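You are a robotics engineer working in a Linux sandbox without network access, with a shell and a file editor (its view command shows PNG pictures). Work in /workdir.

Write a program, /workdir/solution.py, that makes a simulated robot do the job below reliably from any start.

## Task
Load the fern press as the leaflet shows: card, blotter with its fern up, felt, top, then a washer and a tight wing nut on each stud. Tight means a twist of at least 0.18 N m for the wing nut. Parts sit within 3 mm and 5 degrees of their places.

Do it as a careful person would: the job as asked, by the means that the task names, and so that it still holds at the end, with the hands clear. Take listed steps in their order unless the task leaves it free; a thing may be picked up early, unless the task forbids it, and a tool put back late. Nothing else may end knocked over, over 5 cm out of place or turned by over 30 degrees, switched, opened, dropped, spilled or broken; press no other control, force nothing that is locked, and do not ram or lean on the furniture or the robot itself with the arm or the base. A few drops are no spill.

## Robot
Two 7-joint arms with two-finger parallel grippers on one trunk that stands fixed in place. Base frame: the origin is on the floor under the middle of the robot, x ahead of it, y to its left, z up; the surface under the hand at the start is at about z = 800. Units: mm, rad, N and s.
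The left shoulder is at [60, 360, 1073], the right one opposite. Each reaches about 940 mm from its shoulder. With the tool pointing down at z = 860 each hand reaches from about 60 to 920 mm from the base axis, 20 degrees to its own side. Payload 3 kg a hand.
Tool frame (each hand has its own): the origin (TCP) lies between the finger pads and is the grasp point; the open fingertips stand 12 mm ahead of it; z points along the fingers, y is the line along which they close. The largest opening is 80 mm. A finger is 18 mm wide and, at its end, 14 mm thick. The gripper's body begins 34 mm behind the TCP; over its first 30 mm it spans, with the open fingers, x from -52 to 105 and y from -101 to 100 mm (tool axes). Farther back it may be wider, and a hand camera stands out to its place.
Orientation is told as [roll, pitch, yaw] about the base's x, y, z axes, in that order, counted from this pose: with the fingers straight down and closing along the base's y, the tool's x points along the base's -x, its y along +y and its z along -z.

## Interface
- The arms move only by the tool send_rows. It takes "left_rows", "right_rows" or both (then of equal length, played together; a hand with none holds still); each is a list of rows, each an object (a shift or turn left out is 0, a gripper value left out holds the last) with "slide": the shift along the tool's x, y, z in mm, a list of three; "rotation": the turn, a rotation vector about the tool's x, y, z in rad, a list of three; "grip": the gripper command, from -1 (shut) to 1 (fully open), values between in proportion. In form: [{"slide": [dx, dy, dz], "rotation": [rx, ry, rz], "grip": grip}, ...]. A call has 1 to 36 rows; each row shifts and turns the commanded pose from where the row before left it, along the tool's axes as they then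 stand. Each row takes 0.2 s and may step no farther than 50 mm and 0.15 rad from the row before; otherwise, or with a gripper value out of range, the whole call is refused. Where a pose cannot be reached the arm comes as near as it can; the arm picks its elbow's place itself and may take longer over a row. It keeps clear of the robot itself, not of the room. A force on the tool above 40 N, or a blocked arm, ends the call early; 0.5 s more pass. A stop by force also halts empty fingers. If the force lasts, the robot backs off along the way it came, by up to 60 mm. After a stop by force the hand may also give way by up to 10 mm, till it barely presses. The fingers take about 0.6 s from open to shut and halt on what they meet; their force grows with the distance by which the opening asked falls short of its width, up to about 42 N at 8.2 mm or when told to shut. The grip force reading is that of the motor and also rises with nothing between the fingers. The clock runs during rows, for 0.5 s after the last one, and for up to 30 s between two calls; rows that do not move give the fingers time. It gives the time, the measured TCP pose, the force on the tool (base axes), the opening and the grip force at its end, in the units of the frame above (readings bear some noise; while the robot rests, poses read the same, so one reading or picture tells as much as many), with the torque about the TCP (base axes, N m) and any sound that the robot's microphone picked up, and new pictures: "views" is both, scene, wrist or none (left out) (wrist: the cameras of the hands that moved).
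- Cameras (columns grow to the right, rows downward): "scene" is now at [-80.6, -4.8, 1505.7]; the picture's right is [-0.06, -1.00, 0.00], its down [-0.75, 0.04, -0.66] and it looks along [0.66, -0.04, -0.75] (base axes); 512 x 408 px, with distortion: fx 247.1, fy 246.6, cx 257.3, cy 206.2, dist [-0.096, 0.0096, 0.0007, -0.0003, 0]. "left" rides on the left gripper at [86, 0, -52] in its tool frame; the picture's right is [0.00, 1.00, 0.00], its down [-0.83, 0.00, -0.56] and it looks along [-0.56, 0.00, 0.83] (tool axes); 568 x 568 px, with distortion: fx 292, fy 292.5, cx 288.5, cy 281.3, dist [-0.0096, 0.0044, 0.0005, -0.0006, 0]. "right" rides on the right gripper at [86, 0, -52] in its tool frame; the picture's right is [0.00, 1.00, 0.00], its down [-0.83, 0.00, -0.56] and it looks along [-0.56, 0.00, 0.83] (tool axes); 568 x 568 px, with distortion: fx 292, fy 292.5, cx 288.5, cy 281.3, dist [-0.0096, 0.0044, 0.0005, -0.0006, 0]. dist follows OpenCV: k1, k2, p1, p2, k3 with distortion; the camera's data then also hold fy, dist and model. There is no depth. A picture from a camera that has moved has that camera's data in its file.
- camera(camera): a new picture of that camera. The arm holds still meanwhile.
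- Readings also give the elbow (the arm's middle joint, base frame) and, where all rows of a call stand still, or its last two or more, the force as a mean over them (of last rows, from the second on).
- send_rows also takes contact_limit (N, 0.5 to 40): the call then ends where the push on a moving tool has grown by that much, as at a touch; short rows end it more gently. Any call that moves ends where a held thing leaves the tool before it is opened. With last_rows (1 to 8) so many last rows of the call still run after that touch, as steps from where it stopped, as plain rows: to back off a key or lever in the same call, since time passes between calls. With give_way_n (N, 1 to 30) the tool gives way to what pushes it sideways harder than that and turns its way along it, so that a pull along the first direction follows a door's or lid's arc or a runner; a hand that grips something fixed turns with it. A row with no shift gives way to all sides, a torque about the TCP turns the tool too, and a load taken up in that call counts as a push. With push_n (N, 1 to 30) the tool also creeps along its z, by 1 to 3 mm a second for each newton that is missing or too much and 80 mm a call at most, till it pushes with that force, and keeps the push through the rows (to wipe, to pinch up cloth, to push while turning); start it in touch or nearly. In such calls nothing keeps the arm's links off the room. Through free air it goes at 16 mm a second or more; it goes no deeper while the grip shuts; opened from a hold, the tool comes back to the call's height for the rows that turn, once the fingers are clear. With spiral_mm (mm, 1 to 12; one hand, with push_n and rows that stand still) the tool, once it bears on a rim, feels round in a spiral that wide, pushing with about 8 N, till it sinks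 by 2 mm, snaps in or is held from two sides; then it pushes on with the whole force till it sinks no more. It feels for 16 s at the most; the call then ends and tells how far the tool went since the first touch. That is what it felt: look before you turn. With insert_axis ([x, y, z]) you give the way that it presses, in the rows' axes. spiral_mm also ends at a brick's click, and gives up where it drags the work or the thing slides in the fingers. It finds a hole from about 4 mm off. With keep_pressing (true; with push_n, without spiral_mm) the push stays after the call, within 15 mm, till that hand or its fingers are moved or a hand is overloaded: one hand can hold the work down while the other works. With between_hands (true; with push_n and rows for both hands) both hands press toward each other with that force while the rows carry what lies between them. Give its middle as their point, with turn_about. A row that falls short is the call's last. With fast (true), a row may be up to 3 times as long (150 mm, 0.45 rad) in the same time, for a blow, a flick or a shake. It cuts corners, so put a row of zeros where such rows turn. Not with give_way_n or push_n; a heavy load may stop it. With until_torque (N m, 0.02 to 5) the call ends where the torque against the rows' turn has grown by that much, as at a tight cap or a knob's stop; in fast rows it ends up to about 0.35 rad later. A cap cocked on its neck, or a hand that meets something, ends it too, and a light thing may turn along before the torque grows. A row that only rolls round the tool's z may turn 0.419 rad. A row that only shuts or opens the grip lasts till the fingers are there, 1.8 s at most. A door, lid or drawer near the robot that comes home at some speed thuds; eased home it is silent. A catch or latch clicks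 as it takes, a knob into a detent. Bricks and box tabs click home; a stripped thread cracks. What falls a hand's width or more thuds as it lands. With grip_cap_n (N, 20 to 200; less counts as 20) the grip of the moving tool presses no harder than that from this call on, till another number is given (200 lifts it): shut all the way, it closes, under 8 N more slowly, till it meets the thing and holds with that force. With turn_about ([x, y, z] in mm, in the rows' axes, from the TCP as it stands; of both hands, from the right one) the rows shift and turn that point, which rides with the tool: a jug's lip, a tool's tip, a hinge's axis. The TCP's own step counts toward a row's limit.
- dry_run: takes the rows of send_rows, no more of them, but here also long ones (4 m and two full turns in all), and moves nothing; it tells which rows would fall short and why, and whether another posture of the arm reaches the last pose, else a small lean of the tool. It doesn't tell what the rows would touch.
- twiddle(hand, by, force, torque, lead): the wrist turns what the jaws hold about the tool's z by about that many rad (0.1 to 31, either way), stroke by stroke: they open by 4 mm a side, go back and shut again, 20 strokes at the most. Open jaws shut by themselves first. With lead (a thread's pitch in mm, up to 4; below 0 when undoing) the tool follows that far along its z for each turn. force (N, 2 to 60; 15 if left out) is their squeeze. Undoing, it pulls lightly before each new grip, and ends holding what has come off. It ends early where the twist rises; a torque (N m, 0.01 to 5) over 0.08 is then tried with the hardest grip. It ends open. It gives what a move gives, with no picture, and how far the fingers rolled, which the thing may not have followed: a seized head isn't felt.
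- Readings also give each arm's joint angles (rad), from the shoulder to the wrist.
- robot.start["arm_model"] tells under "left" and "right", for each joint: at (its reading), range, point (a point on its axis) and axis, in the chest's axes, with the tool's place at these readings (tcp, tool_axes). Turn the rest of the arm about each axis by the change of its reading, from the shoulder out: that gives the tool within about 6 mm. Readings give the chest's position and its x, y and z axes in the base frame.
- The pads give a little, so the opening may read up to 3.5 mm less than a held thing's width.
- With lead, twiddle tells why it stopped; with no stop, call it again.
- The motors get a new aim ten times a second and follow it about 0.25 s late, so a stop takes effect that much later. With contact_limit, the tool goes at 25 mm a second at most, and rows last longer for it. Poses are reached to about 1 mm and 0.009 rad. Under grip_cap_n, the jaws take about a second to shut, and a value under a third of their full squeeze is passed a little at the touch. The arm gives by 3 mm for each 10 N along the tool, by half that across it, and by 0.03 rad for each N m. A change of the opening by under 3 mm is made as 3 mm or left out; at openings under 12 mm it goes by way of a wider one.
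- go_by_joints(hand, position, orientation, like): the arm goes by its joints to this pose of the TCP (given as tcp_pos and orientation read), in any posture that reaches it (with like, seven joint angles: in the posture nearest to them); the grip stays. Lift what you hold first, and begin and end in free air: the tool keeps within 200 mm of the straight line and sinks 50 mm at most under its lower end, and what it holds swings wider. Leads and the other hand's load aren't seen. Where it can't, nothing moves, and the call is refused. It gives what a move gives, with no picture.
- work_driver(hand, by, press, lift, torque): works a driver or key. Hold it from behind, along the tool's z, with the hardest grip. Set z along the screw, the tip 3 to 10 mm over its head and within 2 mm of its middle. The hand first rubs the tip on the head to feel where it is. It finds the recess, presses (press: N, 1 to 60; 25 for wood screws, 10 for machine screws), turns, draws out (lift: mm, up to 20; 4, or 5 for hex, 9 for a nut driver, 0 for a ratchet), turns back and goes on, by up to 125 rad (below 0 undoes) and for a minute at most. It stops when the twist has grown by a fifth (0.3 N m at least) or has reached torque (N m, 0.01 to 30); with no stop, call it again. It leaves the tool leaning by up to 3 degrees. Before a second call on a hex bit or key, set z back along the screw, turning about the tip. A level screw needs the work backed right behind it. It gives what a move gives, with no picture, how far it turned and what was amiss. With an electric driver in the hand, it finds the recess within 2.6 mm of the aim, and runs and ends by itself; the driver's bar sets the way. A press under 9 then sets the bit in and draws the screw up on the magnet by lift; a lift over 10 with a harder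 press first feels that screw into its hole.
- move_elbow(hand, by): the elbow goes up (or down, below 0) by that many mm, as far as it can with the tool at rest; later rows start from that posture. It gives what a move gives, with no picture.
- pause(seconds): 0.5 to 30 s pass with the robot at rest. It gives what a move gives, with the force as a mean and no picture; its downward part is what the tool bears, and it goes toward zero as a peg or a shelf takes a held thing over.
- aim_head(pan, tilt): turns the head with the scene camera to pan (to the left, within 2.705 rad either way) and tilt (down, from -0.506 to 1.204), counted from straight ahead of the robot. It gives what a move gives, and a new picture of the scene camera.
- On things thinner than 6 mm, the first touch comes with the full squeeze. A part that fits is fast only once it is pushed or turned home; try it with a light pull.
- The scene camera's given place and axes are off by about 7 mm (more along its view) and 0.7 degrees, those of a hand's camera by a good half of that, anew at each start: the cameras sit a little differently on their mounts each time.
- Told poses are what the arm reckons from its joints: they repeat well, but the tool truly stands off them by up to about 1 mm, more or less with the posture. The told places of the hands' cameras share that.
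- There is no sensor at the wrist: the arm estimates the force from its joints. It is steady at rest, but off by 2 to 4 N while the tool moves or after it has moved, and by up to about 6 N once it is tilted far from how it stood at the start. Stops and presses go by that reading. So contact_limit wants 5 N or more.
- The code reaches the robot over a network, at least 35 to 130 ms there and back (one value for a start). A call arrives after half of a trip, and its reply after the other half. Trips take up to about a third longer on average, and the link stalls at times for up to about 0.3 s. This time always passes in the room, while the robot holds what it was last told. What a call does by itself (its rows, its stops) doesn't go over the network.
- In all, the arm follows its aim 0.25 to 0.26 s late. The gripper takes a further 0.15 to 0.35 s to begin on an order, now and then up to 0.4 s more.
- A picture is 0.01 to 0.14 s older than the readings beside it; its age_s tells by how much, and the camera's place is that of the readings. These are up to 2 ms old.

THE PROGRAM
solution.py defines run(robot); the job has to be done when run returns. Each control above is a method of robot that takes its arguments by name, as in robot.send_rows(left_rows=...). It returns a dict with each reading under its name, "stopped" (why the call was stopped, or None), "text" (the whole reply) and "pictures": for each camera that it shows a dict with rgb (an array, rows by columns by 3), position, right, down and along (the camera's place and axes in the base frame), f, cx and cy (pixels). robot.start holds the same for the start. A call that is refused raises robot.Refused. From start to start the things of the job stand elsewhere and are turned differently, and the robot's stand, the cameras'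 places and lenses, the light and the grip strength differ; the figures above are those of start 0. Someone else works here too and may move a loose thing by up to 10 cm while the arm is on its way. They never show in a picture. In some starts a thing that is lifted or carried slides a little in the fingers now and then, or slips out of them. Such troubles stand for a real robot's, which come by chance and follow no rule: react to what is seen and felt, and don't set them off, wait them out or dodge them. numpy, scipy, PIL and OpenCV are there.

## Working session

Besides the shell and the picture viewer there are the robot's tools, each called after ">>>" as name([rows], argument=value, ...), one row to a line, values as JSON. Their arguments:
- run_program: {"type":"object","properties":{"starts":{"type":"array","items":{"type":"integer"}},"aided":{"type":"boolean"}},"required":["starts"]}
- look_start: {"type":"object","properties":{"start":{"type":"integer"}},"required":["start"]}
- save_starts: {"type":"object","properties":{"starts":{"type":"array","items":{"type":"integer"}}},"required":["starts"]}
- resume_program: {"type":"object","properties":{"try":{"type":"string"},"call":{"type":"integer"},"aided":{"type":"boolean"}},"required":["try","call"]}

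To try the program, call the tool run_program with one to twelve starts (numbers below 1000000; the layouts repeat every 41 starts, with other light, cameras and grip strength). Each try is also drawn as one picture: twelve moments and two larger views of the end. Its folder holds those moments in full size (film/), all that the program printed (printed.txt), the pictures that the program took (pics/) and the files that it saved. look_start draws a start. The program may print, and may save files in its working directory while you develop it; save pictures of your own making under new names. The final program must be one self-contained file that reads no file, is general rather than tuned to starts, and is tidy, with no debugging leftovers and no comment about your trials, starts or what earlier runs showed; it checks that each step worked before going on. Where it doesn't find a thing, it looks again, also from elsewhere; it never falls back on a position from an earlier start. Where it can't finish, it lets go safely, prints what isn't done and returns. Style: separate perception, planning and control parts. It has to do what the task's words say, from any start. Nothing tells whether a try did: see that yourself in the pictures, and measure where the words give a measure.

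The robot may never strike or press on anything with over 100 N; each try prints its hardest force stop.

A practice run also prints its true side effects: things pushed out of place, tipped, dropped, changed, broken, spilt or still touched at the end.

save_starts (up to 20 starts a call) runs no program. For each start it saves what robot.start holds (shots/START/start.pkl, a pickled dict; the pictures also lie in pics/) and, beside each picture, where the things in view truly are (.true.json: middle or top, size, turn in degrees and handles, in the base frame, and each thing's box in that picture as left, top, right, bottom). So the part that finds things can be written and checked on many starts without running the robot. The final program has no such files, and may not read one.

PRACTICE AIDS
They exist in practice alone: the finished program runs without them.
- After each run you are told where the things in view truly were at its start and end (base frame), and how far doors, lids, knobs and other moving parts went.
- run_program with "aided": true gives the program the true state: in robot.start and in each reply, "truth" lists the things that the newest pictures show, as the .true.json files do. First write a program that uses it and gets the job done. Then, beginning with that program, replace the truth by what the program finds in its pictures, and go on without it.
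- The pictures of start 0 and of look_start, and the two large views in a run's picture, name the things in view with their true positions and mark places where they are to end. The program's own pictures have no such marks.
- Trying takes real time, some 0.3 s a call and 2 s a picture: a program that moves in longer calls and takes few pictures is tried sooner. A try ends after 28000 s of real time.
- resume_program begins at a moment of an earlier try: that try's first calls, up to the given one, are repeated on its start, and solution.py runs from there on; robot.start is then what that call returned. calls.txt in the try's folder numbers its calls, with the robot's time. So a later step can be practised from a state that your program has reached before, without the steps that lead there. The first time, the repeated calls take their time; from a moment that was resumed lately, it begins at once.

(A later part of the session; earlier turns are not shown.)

```bash
cd /workdir; cat src/a_geometry.py src/b_vision.py
```

```text
"""Load the fern press: card, blotter, felt, top, four washers, four wing nuts.

The file has five parts: geometry, perception, planning, control and the job.
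Lengths are in mm, angles in rad, all in the robot's base frame unless said.
"""
import functools
import itertools

import cv2
import numpy as np
from scipy import ndimage
from scipy.optimize import least_squares
from scipy.spatial.transform import Rotation

# =============================================================================
# Geometry
# =============================================================================

DEG = np.pi / 180
EX, EY, UP = np.eye(3)
TOOL_DOWN = np.diag([-1.0, 1.0, -1.0])      # tool axes with the fingers straight down
TIP = 12.0                                  # fingertips ahead of the TCP


def vec(*values):
    return np.array(values, float)


def unit(v):
    return v / np.maximum(np.linalg.norm(v, axis=-1, keepdims=True), 1e-12)


def wrap(angle, period=2 * np.pi):
    return (angle + period / 2) % period - period / 2


def turn(rotation_vector):
    return cv2.Rodrigues(np.array(rotation_vector, float))[0]


def turn_vector(matrix):
    return Rotation.from_matrix(matrix).as_rotvec()


def heading(angle):
    return vec(np.cos(angle), np.sin(angle), 0)


def bearing(v):
    return np.arctan2(v[1], v[0])


def flat_distance(a, b):
    return np.hypot(a[0] - b[0], a[1] - b[1])


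def swing_vector(a, b):
    """The shortest rotation that takes unit vector a to unit vector b."""
    axis = np.cross(a, b)
    return unit(axis) * np.arctan2(np.linalg.norm(axis), a @ b)


class Pose:
    """A frame: its origin p, and its axes as the columns of R."""

    def __init__(self, p=(0, 0, 0), R=np.eye(3)):
        self.p, self.R = np.array(p, float), np.array(R, float)

    @staticmethod
    def level(p, yaw):
        return Pose(p, turn(UP * yaw))

    def __call__(self, points):
        return np.asarray(points, float) @ self.R.T + self.p

    def __matmul__(self, other):
        return Pose(self(other.p), self.R @ other.R)

    def local(self, points):
        return (np.asarray(points, float) - self.p) @ self.R

    def inverse(self):
        return Pose(-self.p @ self.R, self.R.T)

    def at(self, x, y, z):
        """The same axes at a point given in this frame."""
        return Pose(self((x, y, z)), self.R)

    def shifted(self, shift):
        return Pose(self.p + shift, self.R)

    def at_height(self, z):
        return Pose((self.p[0], self.p[1], z), self.R)

    def turned(self, rotation_vector, about=None):
        """Turned by a base-frame rotation about a point (its origin if none)."""
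        about = self.p if about is None else about
        matrix = turn(rotation_vector)
        return Pose(about + matrix @ (self.p - about), matrix @ self.R)

    @property
    def yaw(self):
        return bearing(self.R[:, 0])

    @property
    def tilt(self):
        return np.arccos(np.clip(self.R[2, 2], -1, 1))


def tool_axes(yaw, lean=0.0, toward=0.0):
    """Fingers down and turned by yaw; then the wrist leans toward a bearing."""
    return turn(np.cross(UP, heading(toward)) * lean) @ turn(UP * yaw) @ TOOL_DOWN


def swing_and_yaw(axes):
    """Splits tool axes into the lean (a rotation vector) and the yaw before it."""
    swing = swing_vector(-UP, axes[:, 2])
    return swing, bearing((turn(-swing) @ axes @ TOOL_DOWN)[:, 0])


class Box:
    """A block given by its x, y and z ranges in a frame."""

    def __init__(self, frame, *ranges):
        low, high = np.sort(ranges, 1).T
        self.pose, self.half = frame.at(*(low + high) / 2), (high - low) / 2

    def distance(self, points):
        """Below zero inside."""
        beyond = np.abs(self.pose.local(points)) - self.half
        return np.linalg.norm(np.maximum(beyond, 0), axis=-1) + np.minimum(beyond.max(-1), 0)

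    def blocks(self, eye, points):
        """Whether it stands between the eye and each point."""
        origin = self.pose.local(eye)
        sight = self.pose.local(points) - origin + 1e-9
        first, second = (-self.half - origin) / sight, (self.half - origin) / sight
        enter, leave = np.minimum(first, second).max(-1), np.maximum(first, second).min(-1)
        return np.maximum(enter, 0) < np.minimum(leave, 1)

    def edge_points(self, spacing):
        points = []
        for axis in range(3):
            ticks = [(-h, h) for h in self.half]
            ticks[axis] = np.linspace(-1, 1, int(2 * self.half[axis] / spacing) + 2) * self.half[axis]
            points.append(np.stack(np.meshgrid(*ticks), -1).reshape(-1, 3))
        return self.pose(np.vstack(points))


def rectangle(half_x, half_y, x=0.0, y=0.0):
    return np.array([(-1, -1), (1, -1), (1, 1), (-1, 1)]) * (half_x, half_y) + (x, y)


def patch(half_x, half_y, z=0.0, count=9):
    """A level grid of points."""
    ticks = np.linspace(-1, 1, count)
    return np.array([(x * half_x, y * half_y, z) for x in ticks for y in ticks])


# =============================================================================
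# Perception: fitting edge models to pictures
# =============================================================================

class Shape:
    """Points on the edges of a solid, each with its tangent and its two faces' normals."""

    def __init__(self, *parts):
        self.rows = np.vstack([getattr(part, "rows", part) for part in parts])
        self.distance = None            # from points to the solid, for shapes that hide their own edges

    @staticmethod
    def edge(a, b, normal, other, spacing, smooth=False):
        """A smooth edge shows only where it is the outline."""
        a, b = np.asarray(a, float), np.asarray(b, float)
        count = max(1, round(np.linalg.norm(b - a) / spacing))
        return np.array([np.r_[a + (b - a) * (i + 0.5) / count, unit(b - a), normal, other, smooth]
                         for i in range(count)])

    @staticmethod
    def prism(corners, low, high, spacing, foot=True, smooth=False):
        """An upright prism on a counter-clockwise polygon; without foot, its top rim alone."""
        flat = np.c_[corners, np.zeros(len(corners))]
        sides = unit(np.cross(np.roll(flat, -1, 0) - flat, UP))
        edges = []
        for a, b, side, before in zip(flat, np.roll(flat, -1, 0), sides, np.roll(sides, 1, 0)):
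            edges.append(Shape.edge(a + UP * high, b + UP * high, UP, side, spacing))
            if foot:
                edges.append(Shape.edge(a + UP * low, b + UP * low, -UP, side, spacing))
                edges.append(Shape.edge(a + UP * low, a + UP * high, side, before, spacing, smooth))
        return Shape(*edges)

    @staticmethod
    def ring(radius, height, count=16, at=(0, 0), face=UP):
        spokes = [heading(angle) for angle in np.arange(count) * 2 * np.pi / count]
        return Shape([np.r_[vec(*at, height) + radius * spoke, np.cross(UP, spoke), face, spoke, 0]
                      for spoke in spokes])

    @staticmethod
    def barrel(radius, low, high, spacing, at=(0, 0), count=48):
        half = np.pi / count
        return Shape(*[Shape.edge(vec(*at, low) + radius * heading(angle),
                                  vec(*at, high) + radius * heading(angle),
                                  heading(angle - half), heading(angle + half), spacing, True)
                       for angle in np.arange(count) * 2 * half])

    def seen_from(self, eye, pose):
        """The points that face the eye and their tangents, in the base frame."""
        sight = pose.local(eye) - self.rows[:, :3]
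        first = np.sum(sight * self.rows[:, 6:9], 1) > 0
        second = np.sum(sight * self.rows[:, 9:12], 1) > 0
        rows = self.rows[np.where(self.rows[:, 12] > 0, first ^ second, first | second)]
        if self.distance:
            rays = unit(pose.local(eye) - rows[:, :3]) * np.arange(1.0, 24, 1.5)[:, None, None]
            rows = rows[self.distance(rows[:, :3] + rays).min(0) > -0.3]
        return pose(rows[:, :3]), rows[:, 3:6] @ pose.R.T


class Body:
    """A pose to be fitted. Slack tells how far it may be off along and about its own axes."""

    def __init__(self, shape, pose, slack=(0,) * 6, in_front=False):
        self.shape, self.pose, self.slack = shape, pose, np.array(slack, float)
        self.expected, self.in_front = pose, in_front
        self.match = 0.0                # share of its visible edges found in the pictures

    def offset(self):
        return np.r_[self.expected.local(self.pose.p), turn_vector(self.expected.R.T @ self.pose.R)]


class Camera:
    """What is learnt about one camera: how it sits on its mount, and its colour cast."""

    def __init__(self):
        self.mount = Body(None, Pose(), (5, 5, 5, 0.012, 0.012, 0.012))
        self.gains = np.ones(3)


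class View:
    """One picture with its geometry. Screens are the boxes known to block the sight."""

    BINS = 12

    def __init__(self, picture, camera, tool=None, opening=0.0, screens=()):
        u, _, v = np.linalg.svd(np.c_[picture["right"], picture["down"], picture["along"]])
        self.told = Pose(picture["position"], u @ v)
        self.camera, self.tool, self.opening, self.screens = camera, tool, opening, list(screens)
        self.focus = vec(picture["f"], picture.get("fy", picture["f"]))
        self.centre = vec(picture["cx"], picture["cy"])
        self.distortion = np.array(picture.get("dist", np.zeros(5)), float)
        rgb = cv2.GaussianBlur(np.asarray(picture["rgb"], np.float32), (0, 0), 0.7)
        self.rgb = rgb * np.float32(120 / max(rgb.mean(), 1))
        self.clear = np.zeros(rgb.shape[:2], np.uint8)
        self.mask_own_hand()

    def mask_own_hand(self):
        self.clear[4:-4, 4:-4] = 1
        if self.tool is None:
            return
        for side in (-1, 1):
            for section in FINGER_SECTIONS:
                points = [(x, side * (self.opening / 2 + y), z) for x in (-10, 10) for y, z in section]
                outline = cv2.convexHull(self.project(self.tool(points)).round().astype(np.int32))
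                cv2.fillConvexPoly(self.clear, outline, 0)
        self.clear[int(self.project(self.tool((20, 0, -33)))[1]):] = 0

    @property
    def pose(self):
        return self.told @ self.camera.mount.pose

    def project(self, points):
        x, y, z = np.moveaxis(self.pose.local(points), -1, 0)
        z = np.maximum(z, 0.5 * np.hypot(x, y) + 1e-6)
        x, y = x / z, y / z
        k1, k2, p1, p2, k3 = self.distortion
        square = x * x + y * y
        scale = 1 + square * (k1 + square * (k2 + square * k3)) + 2 * (p1 * y + p2 * x)
        return np.stack([x * scale + p2 * square, y * scale + p1 * square], -1) * self.focus + self.centre

    def rays(self, pixels):
        plain = (np.reshape(pixels, (-1, 1, 2)) - self.centre) / self.focus
        plain = cv2.undistortPoints(plain, np.eye(3), self.distortion).reshape(-1, 2)
        return unit(np.c_[plain, np.ones(len(plain))] @ self.pose.R.T)

    def on_level(self, pixels, z):
        rays = self.rays(pixels)
        return self.pose.p + rays * ((z - self.pose.p[2]) / np.minimum(rays[:, 2:], -1e-3))

    def scale_at(self, point):
        """Pixels for each mm at that point."""
        return self.focus[0] / np.linalg.norm(point - self.pose.p)

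    def index(self, pixels):
        rows, columns = self.clear.shape
        return (np.clip(pixels[..., 1] + 0.5, 0, rows - 1).astype(int),
                np.clip(pixels[..., 0] + 0.5, 0, columns - 1).astype(int))

    def shows(self, points):
        shown = self.clear[self.index(self.project(points))] > 0
        for box in self.screens:
            shown &= ~box.blocks(self.pose.p, points)
        return shown

    def sample(self, pixels, image=None):
        pixels = np.asarray(pixels, np.float32)
        return cv2.remap(self.rgb if image is None else image, pixels[..., 0], pixels[..., 1],
                         cv2.INTER_CUBIC, borderMode=cv2.BORDER_REPLICATE)

    def tints(self, points=None):
        """Redness and yellowness (logs of R/G and G/B) of the picture, or of the points in view."""
        rgb = self.rgb if points is None else self.rgb[self.index(self.project(points[self.shows(points)]))]
        return -np.diff(np.log(rgb * self.camera.gains + 6), axis=-1)

    def edge_map(self, spread, masked=True):
        """For each direction and pixel, how clearly an edge runs there, within spread pixels."""
        dx, dy = (cv2.Scharr(self.rgb, -1, *order) / 32 for order in ((1, 0), (0, 1)))
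        xx, xy, yy = (dx * dx).sum(2), (dx * dy).sum(2), (dy * dy).sum(2)
        strength, direction = np.sqrt(np.hypot(yy - xx, 2 * xy)), np.arctan2(-2 * xy, yy - xx)
        disc = cv2.getStructuringElement(cv2.MORPH_ELLIPSE, (2 * spread + 1,) * 2)
        maps = []
        for angle in np.arange(self.BINS, dtype=np.float32) * 2 * np.pi / self.BINS:
            along = strength / (strength + 6) * np.maximum(np.cos(direction - angle), 0) ** 3
            maps.append(cv2.GaussianBlur(cv2.dilate(along, disc), (0, 0), 0.4 + 0.4 * spread))
        return np.where(self.clear | (not masked), maps, np.float32(0.25))

    def edges_near(self, points, tangents, reach):
        """Across each model edge: the normal, the distance to a picture edge, and its clearness."""
        pixels = self.project(points)
        along = unit(self.project(points + 0.05 * tangents) - pixels)
        normals = along[:, ::-1] * (-1, 1)
        steps = np.arange(-np.ceil(4 * reach) - 3, np.ceil(4 * reach) + 4) / 2
        line = pixels[:, None] + normals[:, None] * steps[:, None]
        colours = sum(self.sample(line + along[:, None] * aside) for aside in (-1, 0, 1)) / 3
        slope = np.linalg.norm(colours[:, 2:] - colours[:, :-2], axis=2)
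        before, middle, after, steps = slope[:, :-2], slope[:, 1:-1], slope[:, 2:], steps[2:-2]
        clearness = middle / (middle + 10) * ((middle > before) & (middle >= after) & (middle > 3))
        best = np.arange(len(points)), np.argmax(clearness * np.exp(-0.5 * (steps / reach) ** 2), 1)
        bend = np.minimum(before[best] - 2 * middle[best] + after[best], -1e-6)
        fine = np.clip((before[best] - after[best]) / bend, -1, 1) / 4
        return normals, steps[best[1]] + fine, clearness[best]


def adjust(pairs, reaches=(3, 2, 1.5, 1, 1), mounts=()):
    """Moves the bodies of (view, body) pairs, and camera mounts, till model and pictures agree."""
    free = list(dict.fromkeys([body for _, body in pairs] + list(mounts)))
    place = {body: slice(6 * i, 6 * i + 6) for i, body in enumerate(free)}
    slack = np.concatenate([body.slack for body in free])
    for reach in reaches:
        matrix = np.eye(len(slack))
        pull = -np.concatenate([body.offset() for body in free]) / np.maximum(slack, 1e-6)
        hits = {body: [] for body in free}
        for view, body in pairs:
            eye = view.pose
            points, tangents = body.shape.seen_from(eye.p, body.pose)
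            shown = view.shows(points) | body.in_front
            if shown.sum() < 4:
                continue
            points = points[shown]
            normals, misses, clearness = view.edges_near(points, tangents[shown], reach)
            moved = view.project(points[:, None] + 0.01 * np.eye(3)) - view.project(points)[:, None]
            rates = np.sum(moved * normals[:, None], 2) / 0.01
            jacobian = np.zeros((len(points), len(slack)))
            turns = np.cross(points - body.pose.p, rates)
            jacobian[:, place[body]] = np.c_[rates @ body.expected.R, turns @ body.expected.R]
            if view.camera.mount in place:
                turns = np.cross(points - eye.p, rates)
                jacobian[:, place[view.camera.mount]] = -np.c_[rates @ eye.R, turns @ eye.R]
            jacobian *= slack
            weights = clearness / ((0.45 * reach) ** 2 + misses ** 2 * (1 + (misses / reach) ** 2))
            matrix += jacobian.T @ (jacobian * weights[:, None])
            pull += jacobian.T @ (weights * misses)
            hits[body].extend((np.abs(misses) < 1.0) & (clearness > 0.3))
        step = slack * np.linalg.solve(matrix, pull)
        for body in free:
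            shift, twist = step[place[body]].reshape(2, 3) @ body.expected.R.T
            body.pose = body.pose.turned(twist).shifted(shift)
            body.match = np.sum(hits[body]) / max(len(hits[body]), 12)


def scan(view, shape, pose, radius, turns=(0.0,), count=3):
    """The poses that suit the picture best among shifts and turns of this one in its xy plane."""
    spread = 1 if radius * view.scale_at(pose.p) < 60 or len(turns) == 1 else 2
    step = 1.6 * spread / view.scale_at(pose.p)
    ticks = np.arange(-np.ceil(radius / step), np.ceil(radius / step) + 1) * step
    shifts = np.array([(x, y, 0) for x in ticks for y in ticks if np.hypot(x, y) < radius + step])
    shifts, axis = shifts @ pose.R.T, pose.R[:, 2]
    edge_map, scores = view.edge_map(spread), []
    for angle in turns:
        points, tangents = shape.seen_from(view.pose.p, pose.turned(axis * angle))
        shown = view.shows(points)
        if radius < 30 and shown.sum() > 12:
            points, tangents = points[shown], tangents[shown]
        every = max(1, len(points) // 50)
        points = points[::every] + shifts[:, None]
        pixels = view.project(points)
        along = view.project(points + tangents[::every]) - pixels
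        bins = np.round(np.arctan2(along[..., 1], along[..., 0]) / np.pi * view.BINS).astype(int)
        scores.append(edge_map[(bins % view.BINS, *view.index(pixels))].mean(1))
    angles, scores = np.take(turns, np.argmax(scores, 0)), np.max(scores, 0)
    poses = []
    while len(poses) < count and scores.max() > 0:
        best = np.argmax(scores)
        poses.append(pose.turned(axis * angles[best]).shifted(shifts[best]))
        scores[np.linalg.norm(shifts - shifts[best], axis=1) < 3 * step] = 0
    return poses


def fit(views, shape, poses, slack, in_front=False):
    """Fits the shape from each of the poses; the bodies come best first."""
    bodies = [Body(shape, pose, slack, in_front) for pose in poses]
    for body in bodies:
        adjust([(view, body) for view in views])
    return sorted(bodies, key=lambda body: -body.match)
```

```bash
cd /workdir; cat src/c_parts.py src/c_xnuts.py; cat dev/wrap.py dev/after1.py dev/ed.py dev/off.py; ls runs | tail -20
```

```text
# =============================================================================
# Perception: the things of this job
# =============================================================================

TABLE_GUESS = 800.0
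MAT_HALF, MAT_THICKNESS = (149.7, 309.6), 9.3
PRESS_HALF, BASE_THICKNESS, TOP_THICKNESS = 75.0, 16.1, 12.0
STUDS, STUD_RADIUS, STUD_HEIGHT = rectangle(60, 60), 3.0, 58.2
HANDLE_HALF, HANDLE_HEIGHT, SPACER_HEIGHT = (50, 11.5), 20.0, 14.0
SHEET_HALF, SHEET_CUT = 70.0, 27.0
SHEETS = {"card": 4.0, "blotter": 4.0, "felt": 6.0}             # thickness, in loading order
WASHER_RADIUS, WASHER_THICKNESS, RAIL_HEIGHT = 10.0, 2.0, 8.0

# Where the board's fittings hold the parts, in the frame of the mat's top; the search begins there.
BASE_PLACE, TOP_PLACE = (45, 0, 0), (50, 215, SPACER_HEIGHT)
SLOTS = [(x, -215, 0) for x in (115, 60, 5)]
RAIL_PLACES = [(-100, y, RAIL_HEIGHT) for y in (75, 25, -25, -75)]

# Sections through a finger as (distance outward from its pad, tool z).
FINGER_SECTIONS = (((-1.5, 10), (15.5, 10), (15.5, -8), (-1.5, -8)),
                   ((8, -7), (16, -7), (28, -23), (28, -34), (16, -34)))

LEVEL_SLACK = (6, 6, 0, 0, 0, 0.08)
LOOSE_SLACK = (6, 6, 4, 0, 0, 0.08)


def finger_shape(opening):
    edges = []
    for side in (-1, 1):
        for line in (((9.5, -5), (9.5, 7)), ((14.5, -5), (14.5, 7)), ((2, 9.1), (8, 9.1)),
                     ((10, 9.1), (13, 9.1))):
            ends = [(8.8, side * (opening / 2 + y), z) for y, z in line]
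            edges.append(Shape.edge(*ends, EX, EX, 1.0))
    return Shape(*edges)


def stud_shape(low, at=(0, 0)):
    return Shape(Shape.barrel(STUD_RADIUS - 0.15, low, STUD_HEIGHT - 1, (STUD_HEIGHT - low) / 7, at),
                 Shape.ring(2.1, STUD_HEIGHT, 10, at))


MAT = Shape.prism(rectangle(*MAT_HALF), 0, 0, 15, foot=False)
BASE = Shape(Shape.prism(rectangle(74.7, 74.7), 0, BASE_THICKNESS, 8, foot=False),
             *[stud_shape(BASE_THICKNESS + 6, at) for at in STUDS])
TOP = Shape(Shape.prism(rectangle(PRESS_HALF, PRESS_HALF), 0, TOP_THICKNESS, 9),
            *[Shape.ring(3.4, TOP_THICKNESS, 12, at) for at in STUDS])
SHEET_OUTLINE = np.array([turn(UP * quarter * np.pi / 2)[:2, :2] @ (SHEET_HALF, side * (SHEET_HALF - SHEET_CUT))
                          for quarter in range(4) for side in (-1, 1)])
SHEET_SHAPES = {name: Shape.prism(SHEET_OUTLINE, -thickness / 2, thickness / 2, 7)
                for name, thickness in SHEETS.items()}
WASHER = Shape(Shape.ring(WASHER_RADIUS, WASHER_THICKNESS, 28), Shape.ring(WASHER_RADIUS, 0, 28, face=-UP),
               Shape.ring(-3.45, WASHER_THICKNESS, 16), Shape.ring(-3.45, 0, 8, face=-UP))


def level_picture(view, image, frame, half_x, half_y, step):
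    """The image as seen from straight above the frame's level, rows along x and columns along y."""
    x, y = np.meshgrid(np.arange(-half_x, half_x + 1, step), np.arange(-half_y, half_y + 1, step),
                       indexing="ij")
    points = frame(np.stack([x, y, 0 * x], -1))
    return view.sample(view.project(points), np.float32(image)), points


def find_board(view):
    """The mat, roughly: a rectangle that is cooler in colour than the wood around it."""
    middle = Pose((550, 0, TABLE_GUESS + MAT_THICKNESS))
    warmth, points = level_picture(view, view.tints().sum(-1), middle, 560, 800, 4)
    wood = np.median(warmth[len(warmth) // 3:-len(warmth) // 4])
    warm = np.tanh((warmth - wood + 0.22) / 0.08)
    ticks = np.arange(-100, 101) * 4.0
    grid = np.stack(np.meshgrid(ticks, ticks, [0], indexing="ij"), -1)[:, :, 0]
    best, board = 0.45, None
    for yaw in np.arange(-44, 45, 2) * DEG:
        outside = (np.abs(Pose.level((0, 0, 0), yaw).local(grid)[..., :2]) - MAT_HALF).max(-1)
        kernel = outside * np.exp(-0.5 * (outside / 20) ** 2)
        scores = cv2.filter2D(warm, -1, kernel / np.abs(kernel).sum(), borderType=cv2.BORDER_CONSTANT)
        if scores.max() > best:
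            best, board = scores.max(), Pose.level(points.reshape(-1, 3)[scores.argmax()], yaw)
    return board


def seat_camera(views):
    """A first estimate of a hand camera's mount, from where it sees its own fingers."""
    mount, view = views[0].camera.mount, views[0]
    mount.pose = Pose()
    points, tangents = finger_shape(view.opening).seen_from(view.pose.p, view.tool)
    shifts = np.array(list(itertools.product(np.arange(-14, 14.1, 0.6), repeat=2)))
    shifts = np.vstack([np.c_[shifts, np.full(len(shifts), z)] for z in np.arange(-19, 19.1, 0.8)])
    along = view.project(points + tangents) - view.project(points)
    bins = np.round(np.arctan2(along[:, 1], along[:, 0]) / np.pi * View.BINS).astype(int) % View.BINS
    steady = np.mean([each.edge_map(1, masked=False) for each in views], 0)
    scores = steady[(bins, *view.index(view.project(points - (shifts @ view.pose.R.T)[:, None])))]
    mount.pose = Pose(shifts[np.argmax(scores.mean(1))])


def locate(views, shape, pose, radius, spin=0.0, slack=LEVEL_SLACK):
    """The best fit of a shape within a level distance and turn of the pose."""
    size = np.linalg.norm(shape.rows[:, :2], axis=1).max()
    steps = int(np.ceil(spin * size * views[0].scale_at(pose.p) / 5))
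    turns = np.linspace(-spin, spin, 2 * steps + 1)
    return fit(views, shape, [pose] + scan(views[0], shape, pose, radius, turns), slack)[0]


def calibrate(views, base_guess):
    """Finds a hand camera's mount from several views of the press base; returns the base."""
    seat_camera(views)
    mount = views[0].camera.mount
    marks = []
    for view in views:
        view.mask_own_hand()
        seen = locate([view], BASE, base_guess, 48, 5 * DEG, (6, 6, 4, 0.01, 0.01, 0.08))
        if seen.match > 0.6:
            base_guess = Pose.level(seen.pose.p, seen.pose.yaw)
            marks.append((view, view.project(seen.pose(BASE.rows[::40, :3]))))
    if len(marks) < 3:
        return None
    fingers = views[0].tool(finger_shape(views[0].opening).rows[:, :3])
    finger_marks = views[0].project(fingers)

    def place(x):
        mount.pose = Pose(x[:3], turn(x[3:6] / 200))
        return base_guess.shifted(x[6:9]).turned(UP * x[9] / 200)

    def misses(x):
        points = place(x)(BASE.rows[::40, :3])
        return np.concatenate([view.project(points) - pixels for view, pixels in marks]
                              + [views[0].project(fingers) - finger_marks]).ravel()

    solution = least_squares(misses, np.r_[mount.pose.p, np.zeros(7)], loss="soft_l1").x
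    return Body(BASE, place(solution), LOOSE_SLACK)


def refine_calibration(views, bodies):
    """Adjusts the mounts and the bodies together, to the fingers and the bodies' edges."""
    fingers = [(view, Body(finger_shape(view.opening), view.tool, (0.1, 0.1, 0.1, 0, 0, 0), True))
               for view in views]
    adjust(fingers + [(view, body) for view in views for body in bodies], (2.5, 2, 1.5, 1.5, 1, 1, 1),
           [view.camera.mount for view in views])


MAT_TINT = vec(-0.14, 0.02)


def balance_colours(views, board):
    """Sets a camera's gains so that the mat takes its usual colour."""
    views[0].camera.gains = np.ones(3)
    bare = board(patch(12, 280, count=15) - 60 * EX)
    red, yellow = np.median(np.vstack([view.tints(bare) for view in views]), 0) - MAT_TINT
    views[0].camera.gains = np.exp([-red, 0, yellow])


def slot_pose(board, slot):
    """A sheet upright in a slot: its x points up and its z at the robot."""
    return board.at(*slot) @ Pose(UP * SHEET_HALF, np.c_[UP, EY, -EX])


def find_racked_sheet(views, name, expected):
    """A sheet stands loosely in its slot, so it may lean either way."""
    foot = expected((-SHEET_HALF, 0, 0))
    leans = [expected.turned(expected.R[:, 1] * lean * DEG, foot) for lean in (-4, -2, 0, 2, 4)]
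    poses = [scan(views[0], SHEET_SHAPES[name], lean, 6, count=1)[0] for lean in leans]
    return fit(views, SHEET_SHAPES[name], poses, (1.5, 5, 2, 0.02, 0.03, 0.005))[0]


def find_laid_sheet(view, name, deck):
    """A sheet lies flat between the studs, or hangs with one side on two of them."""
    half = SHEETS[name] / 2
    rim, seat = Shape.prism(SHEET_OUTLINE, 0, half, 7, foot=False), deck.at(0, 0, half)
    flat = locate([view], rim, seat, 6, 0, (6, 6, 3, 0, 0, 0.08))
    flat.pose = Pose(view.on_level(view.project(flat.pose.p), seat.p[2])[0], flat.pose.R)
    sides = [heading(deck.yaw + quarter * np.pi / 2) for quarter in range(4)]
    hung = [locate([view], rim, seat.turned(np.cross(side, UP) * slope * DEG, deck.p - side * SHEET_HALF),
                   14, 0, (6, 6, 2, 0.04, 0.04, 0.08))
            for side in sides for slope in (7, 11, 15, 19) if flat.match < 0.8]
    return max([flat] + hung, key=lambda body: body.match + 0.1 * (body is flat))


def face_tints(view, sheet):
    return view.tints(sheet(patch(45, 45, count=21)))


def shows_fern(view, sheet):
    red, yellow = face_tints(view, sheet).T
    return len(red) > 0 and np.mean(yellow - 2 * red - np.percentile(yellow - 2 * red, 25) > 0.25) > 0.05


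def press_shape(stack_height, covered):
    """The base with as much of its studs as stands out, and with the top once that is on."""
    low = stack_height - TOP_THICKNESS if covered else 0
    rim = Shape.prism(rectangle(74.8, 74.8), low, stack_height if covered else BASE_THICKNESS, 8, foot=False)
    return Shape(rim, *[stud_shape(stack_height + 4, at) for at in STUDS])


BOSS_RADIUS, BOSS_HEIGHT, NUT_HEIGHT, WING_SPAN, WING_THICKNESS = 7.0, 9.0, 19.0, 34.0, 3.0
WING = np.array([(6, 2), (12, 4), (17, 11), (16, 18), (11, 19), (6, 10)], float)


def nut_shape():
    """A wing nut: its origin under the boss, z along its bore and x along its wings."""
    wing = Shape.prism(WING, -WING_THICKNESS / 2, WING_THICKNESS / 2, 2.0, smooth=True).rows
    wing = wing[(wing[:, 0] > BOSS_RADIUS) | (wing[:, 1] > BOSS_HEIGHT)]
    wings = [np.c_[(wing[:, :12].reshape(-1, 3) @ np.array([side * EX, UP, EY])).reshape(-1, 12), wing[:, 12]]
             for side in (-1, 1)]
    return Shape(*wings, Shape.barrel(BOSS_RADIUS, 0, BOSS_HEIGHT, 2.0),
                 Shape.ring(BOSS_RADIUS, BOSS_HEIGHT, 22), Shape.ring(BOSS_RADIUS, 0, 22, face=-UP))


def nut_distance(points):
    """How far points in a nut's frame are outside it, roughly; below zero inside."""
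    x, y, z = np.moveaxis(points, -1, 0)
    boss = np.maximum(np.hypot(x, y) - BOSS_RADIUS, np.abs(z - BOSS_HEIGHT / 2) - BOSS_HEIGHT / 2)
    wing = np.abs(y) - WING_THICKNESS / 2
    for corner, along in zip(WING, unit(np.roll(WING, -1, 0) - WING)):
        wing = np.maximum(wing, (np.abs(x) - corner[0]) * along[1] - (z - corner[1]) * along[0])
    return np.minimum(boss, wing)


NUT = nut_shape()
NUT.distance = nut_distance
NUT_POINTS = np.array(list(itertools.product(np.arange(-15, 16, 2.5), (-5.5, 0, 5.5), np.arange(1, 19, 2.3))))
NUT_POINTS = NUT_POINTS[nut_distance(NUT_POINTS) < -0.3]
NUT_MIDDLE = NUT_POINTS.mean(0)


def brass_map(view, glare=False):
    """From 0 to 1, how much each pixel looks like brass: yellow without wood's red, or glaring."""
    red, yellow = np.moveaxis(view.tints(), -1, 0)
    brass = (yellow - 1.5 * np.abs(red) - 0.26) / 0.2
    if glare:
        green = view.rgb[..., 1] + 6
        ground = cv2.morphologyEx(cv2.GaussianBlur(green, (0, 0), 1), cv2.MORPH_OPEN, np.ones((27, 27)))
        brass = np.maximum(brass, (green / ground - 1.25) / 0.15 * (red < 0.15) * (green > 150))
    return np.float32(np.clip(brass, 0, 1) * (red > -0.15))


def brass_spots(view, area):
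    """Places over an area (a flat box) where a nut's worth of brass shows."""
    brass, points = level_picture(view, brass_map(view) * view.clear, area.pose.at(0, 0, BOSS_RADIUS),
                                  *area.half[:2], 1.5)
    amount = cv2.GaussianBlur(brass, (0, 0), 7)
    spots = points[(amount == ndimage.maximum_filter(amount, 17)) & (amount > 0.08)]
    return spots[view.shows(spots)]


def fit_nut(views, near):
    """A nut's pose from views on several sides: first by its outlines, then by its edges."""
    ticks = np.arange(-32, 33.0)
    grid = near + np.stack(np.meshgrid(ticks, ticks, ticks, indexing="ij"), -1)
    filled = np.mean([cv2.GaussianBlur(brass_map(view, True), (0, 0), 1)[view.index(view.project(grid))]
                      for view in views], 0) ** 2

    def fill(points):
        cells = np.clip(np.round(points - grid[0, 0, 0]), 0, len(ticks) - 1).astype(int)
        return filled[tuple(np.moveaxis(cells, -1, 0))].mean(-1)

    middle = near
    for _ in range(5):
        weights = filled ** 3 * (np.linalg.norm(grid - middle, axis=-1) < 20) + 1e-12
        middle = np.average(grid.reshape(-1, 3), 0, weights.ravel())
    turns = Rotation.random(3000, random_state=0).as_matrix()
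    clouds = (NUT_POINTS - NUT_MIDDLE) @ turns.transpose(0, 2, 1) + middle
    likely = np.argsort(-fill(clouds))[:150]
    shifts = np.array(list(itertools.product(np.arange(-3, 3.1, 1.5), repeat=3)))
    scores = fill(clouds[likely, None] + shifts[:, None])
    poses = []
    for k in np.argsort(-scores.max(1)):
        pose = Pose(middle + shifts[scores[k].argmax()], turns[likely[k]]).at(*-NUT_MIDDLE)
        if len(poses) < 8 and all(abs(pose.R[:, 0] @ old.R[:, 0]) + pose.R[:, 2] @ old.R[:, 2] < 1.93
                                  for old in poses):
            poses.append(pose)
    slack = (3, 3, 3, 0.2, 0.2, 0.2)
    bodies = fit(views, NUT, [body.pose for body in fit(views, NUT, poses, slack)[:4]], slack)
    for body in bodies:
        body.match *= min(1, fill(body.pose(NUT_POINTS)) / 0.7)
    return max(bodies, key=lambda body: body.match)


# ---- development logging
import pickle, sys, time, traceback
LOG = []
def _caller(skip=()):
    f = sys._getframe(2); names = []
    while f and len(names) < 2:
        n = f.f_code.co_name
        if n not in ('view', 'look', 'circle', 'call', 'attempt', '<listcomp>', '<lambda>', 'play', 'move', 'travel', '_view', '_call') + skip: names.append(n)
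        f = f.f_back
    return '<'.join(names)
def _instrument():
    call = Link.call
    def _call(self, c, **k):
        r = call(self, c, **k); Link.now = self.readings["clock"]; Link.n = getattr(Link, 'n', 0) + 1
        x = [l[:150] for l in r['text'].split('\n') if not l.startswith(('left_', 'right_', 'clock', 'chest', 'head', 'stops so far', 'taken', 'left joints', 'right joints')) and 'changed by as much' not in l]
        if x: print('   !!', _caller(), x)
        if c == 'camera':
            pic = dict(r['pictures'][k['camera']]); pic['png'] = cv2.imencode('.png', pic.pop('rgb'))[1]
            job = getattr(Job, 'me', None); h = k['camera']
            cam = job.hands[h].camera if job and h in job.hands else None
            LOG.append(dict(tag=_caller(), n=Link.n, cam=h, pic=pic, truth=r.get('truth'), mount=cam and dict(cam.mount.pose.__dict__), gains=cam and cam.gains,
                            place=_dump(job.place) if job and job.place else None,
                            read={a: b for a, b in self.readings.items() if a not in ('pictures', 'arm_model', 'truth')}))
        return r
    Link.call = _call
    g = globals(); old = g['sure']
    def sure2(body, what, *a, **k):
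        if body is not None: print(f'  [{len(LOG)-1}] {what} {body.match:.2f}', body.pose.p, f'yaw {body.pose.yaw/DEG:.1f} tilt {body.pose.tilt/DEG:.1f}')
        return old(body, what, *a, **k)
    g['sure'] = sure2
    import builtins
    g['print'] = lambda *a, **k: builtins.print(f"{getattr(Link,'now',0):.0f}s #{getattr(Link,'n',0)}", *a, **k)
    init = Job.__init__
    def init2(self, robot): Job.me = None; init(self, robot); Job.me = self
    Job.__init__ = init2
def _dump(x):
    if isinstance(x, Pose): return {'POSE': (x.p.copy(), x.R.copy())}
    if isinstance(x, Workplace): return _dump(x.__dict__)
    if isinstance(x, dict): return {k: _dump(v) for k, v in x.items()}
    if isinstance(x, (list, tuple, set)): return type(x)(_dump(v) for v in x)
    return x
def _load(x):
    if isinstance(x, dict): return Pose(*x['POSE']) if 'POSE' in x else {k: _load(v) for k, v in x.items()}
    if isinstance(x, (list, tuple, set)): return type(x)(_load(v) for v in x)
    return x
_run = run
def run(robot):
    np.set_printoptions(suppress=True, linewidth=200, precision=1)
    real = sys.stdout; sys.stdout = open('out.txt', 'w', buffering=1); t0 = time.time()
    _instrument()
    for part in (globals().get('_main', _run), globals().get('_after')):
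        try: part and part(robot)
        except Exception: traceback.print_exc(limit=-4, file=sys.stdout)
    print('END real', round(time.time() - t0), 'cpu', round(time.process_time()), 'pictures', len(LOG))
    pickle.dump(LOG, open('log.pkl', 'wb')); sys.stdout = real
def _after(robot):
    job = Job.me
    for name in SIDES: job.hands[name].park()
    hand = job.hands['left']; hand.look(job.place.deck.p, 200); hand.look(job.place.deck.p, 200, -np.pi/2, 35*DEG); hand.park()
def sub(f,a,b,n=1):
    f='/workdir/src/'+{'A':'a_geometry','B':'b_vision','C':'c_parts','N':'c_xnuts','K':'d_kin','P':'e_plan','F':'f_control','J':'g_job'}[f]+'.py'
    s=open(f).read(); assert a in s,(f,a); open(f,'w').write(s.replace(a,b,n))
def between(f,a,b,new):
    f='/workdir/src/'+{'A':'a_geometry','B':'b_vision','C':'c_parts','N':'c_xnuts','K':'d_kin','P':'e_plan','F':'f_control','J':'g_job'}[f]+'.py'
    s=open(f).read(); i=s.index(a); j=s.index(b,i+1) if b else len(s); open(f,'w').write(s[:i]+new+s[j:])
import sys,pickle,glob,time,os
sys.path.insert(0,'/workdir/dev'); sys.path.insert(0,'/workdir')
from mont import mont
for _f in sorted(glob.glob('/workdir/src/*.py')): exec(compile(open(_f).read(),_f,'exec'))
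np.set_printoptions(suppress=True,linewidth=200,precision=2)
def loadlog(r): return pickle.load(open(f'/workdir/runs/{r}/log.pkl','rb'))
def mkview(e,cams):
    h=e['cam']; tool=None; op=0
    if h!='scene': tool=Pose(e['read'][h+'_tcp_pos'],Rotation.from_euler('xyz',e['read'][h+'_orientation']).as_matrix()@TOOL_DOWN); op=e['read'][h+'_opening']
    v=View(e['pic'],cams[h],tool,op); v.e=e; return v
def draw(v,bodies,zoom=2,around=None,size=None):
    im=cv2.resize(v.e['pic']['rgb'][...,::-1],None,fx=zoom,fy=zoom,interpolation=cv2.INTER_CUBIC).copy()
    for b in bodies:
        P,T=b.shape.seen_from(v.pose.p,b.pose); s=v.shows(P)|(b.pose is v.tool)|b.in_front
        if not s.any(): continue
        n,m,c=v.edges_near(P[s],T[s],1)
        for u,mm,cc in zip(v.project(P[s]),m,c):
            cv2.circle(im,tuple((((u+.5)*zoom-.5)*16).astype(int).tolist()),20,(0,255,0) if abs(mm)<1 and cc>.3 else (0,0,255),-1,cv2.LINE_AA,4)
    if around is not None:
        c=(v.project(np.array(around,float))+.5)*zoom
        im=cv2.getRectSubPix(im,size,tuple(np.round(c)-.5))
    return im
def ortho(v,o,ex,ey,n,m):
    i,j=np.meshgrid(np.arange(n)-n//2,np.arange(m)-m//2)
    uv=v.project(np.asarray(o)+i[...,None]*np.asarray(ex)+j[...,None]*np.asarray(ey)).astype(np.float32)
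    return cv2.remap(v.e['pic']['rgb'][...,::-1].copy(),uv[...,0],uv[...,1],cv2.INTER_CUBIC)
def label(im,t): im=im.copy(); cv2.putText(im,str(t),(3,14),0,.5,(0,0,255),1); return im
def calibrated(s,run=None):
    L=loadlog(run or f'009_start{s}'); cams={h:Camera() for h in('left','right','scene')}
    C=pickle.load(open(f'/workdir/runs/009_start{s}/cal.pkl','rb')); B=Pose(**C[1]).at_height(809.3)
    for h in cams: cams[h].mount.pose=Pose(**C[0][h])
    cal=[mkview(e,cams) for e in (loadlog(f'009_start{s}') if run else L) if e['tag']=='cal']
    if 'balance_colours' in globals(): balance_colours(cal[:4],B); balance_colours(cal[4:],B)
    return L,cams,B,cal
def _load(x):
    if isinstance(x, dict): return Pose(*x['POSE']) if 'POSE' in x else {k: _load(v) for k, v in x.items()}
    if isinstance(x, (list, tuple, set)): return type(x)(_load(v) for v in x)
    return x
class Run:
    """Views of a logged try, with the cameras and the workplace as the program had them."""
    def __init__(s,r): s.name=r; s.L=loadlog(r)
    def tags(s,t): return [i for i,e in enumerate(s.L) if e['tag'].startswith(t)]
    def place(s,i):
        p=Workplace(Pose()); p.__dict__.update(_load(s.L[i]['place'])); return p
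    def __getitem__(s,i):
        e=s.L[i]; h=e['cam']
        if 'rgb' not in e['pic']: e=dict(e,pic=dict(e['pic'],rgb=cv2.imdecode(e['pic']['png'],1)))
        c=Camera(); last=[x for x in s.L if x['cam']==h][-1]
        if last['mount']: c.mount.pose=Pose(**last['mount']); c.gains=last['gains']
        v=mkview(e,{h:c})
        if e['place']: v.screens=s.place(i).screens()
        return v
def out(ims,cols): mont(ims,cols,'/workdir/pics/a.png')
023_start0
023_start12
023_start16
023_start19
023_start23
023_start3
023_start30
023_start32
023_start37
023_start39
024_start0
024_start16
024_start37
024_start39
024_start4
024_start40
025_start37
025_start4
026_start0
026_start37
```

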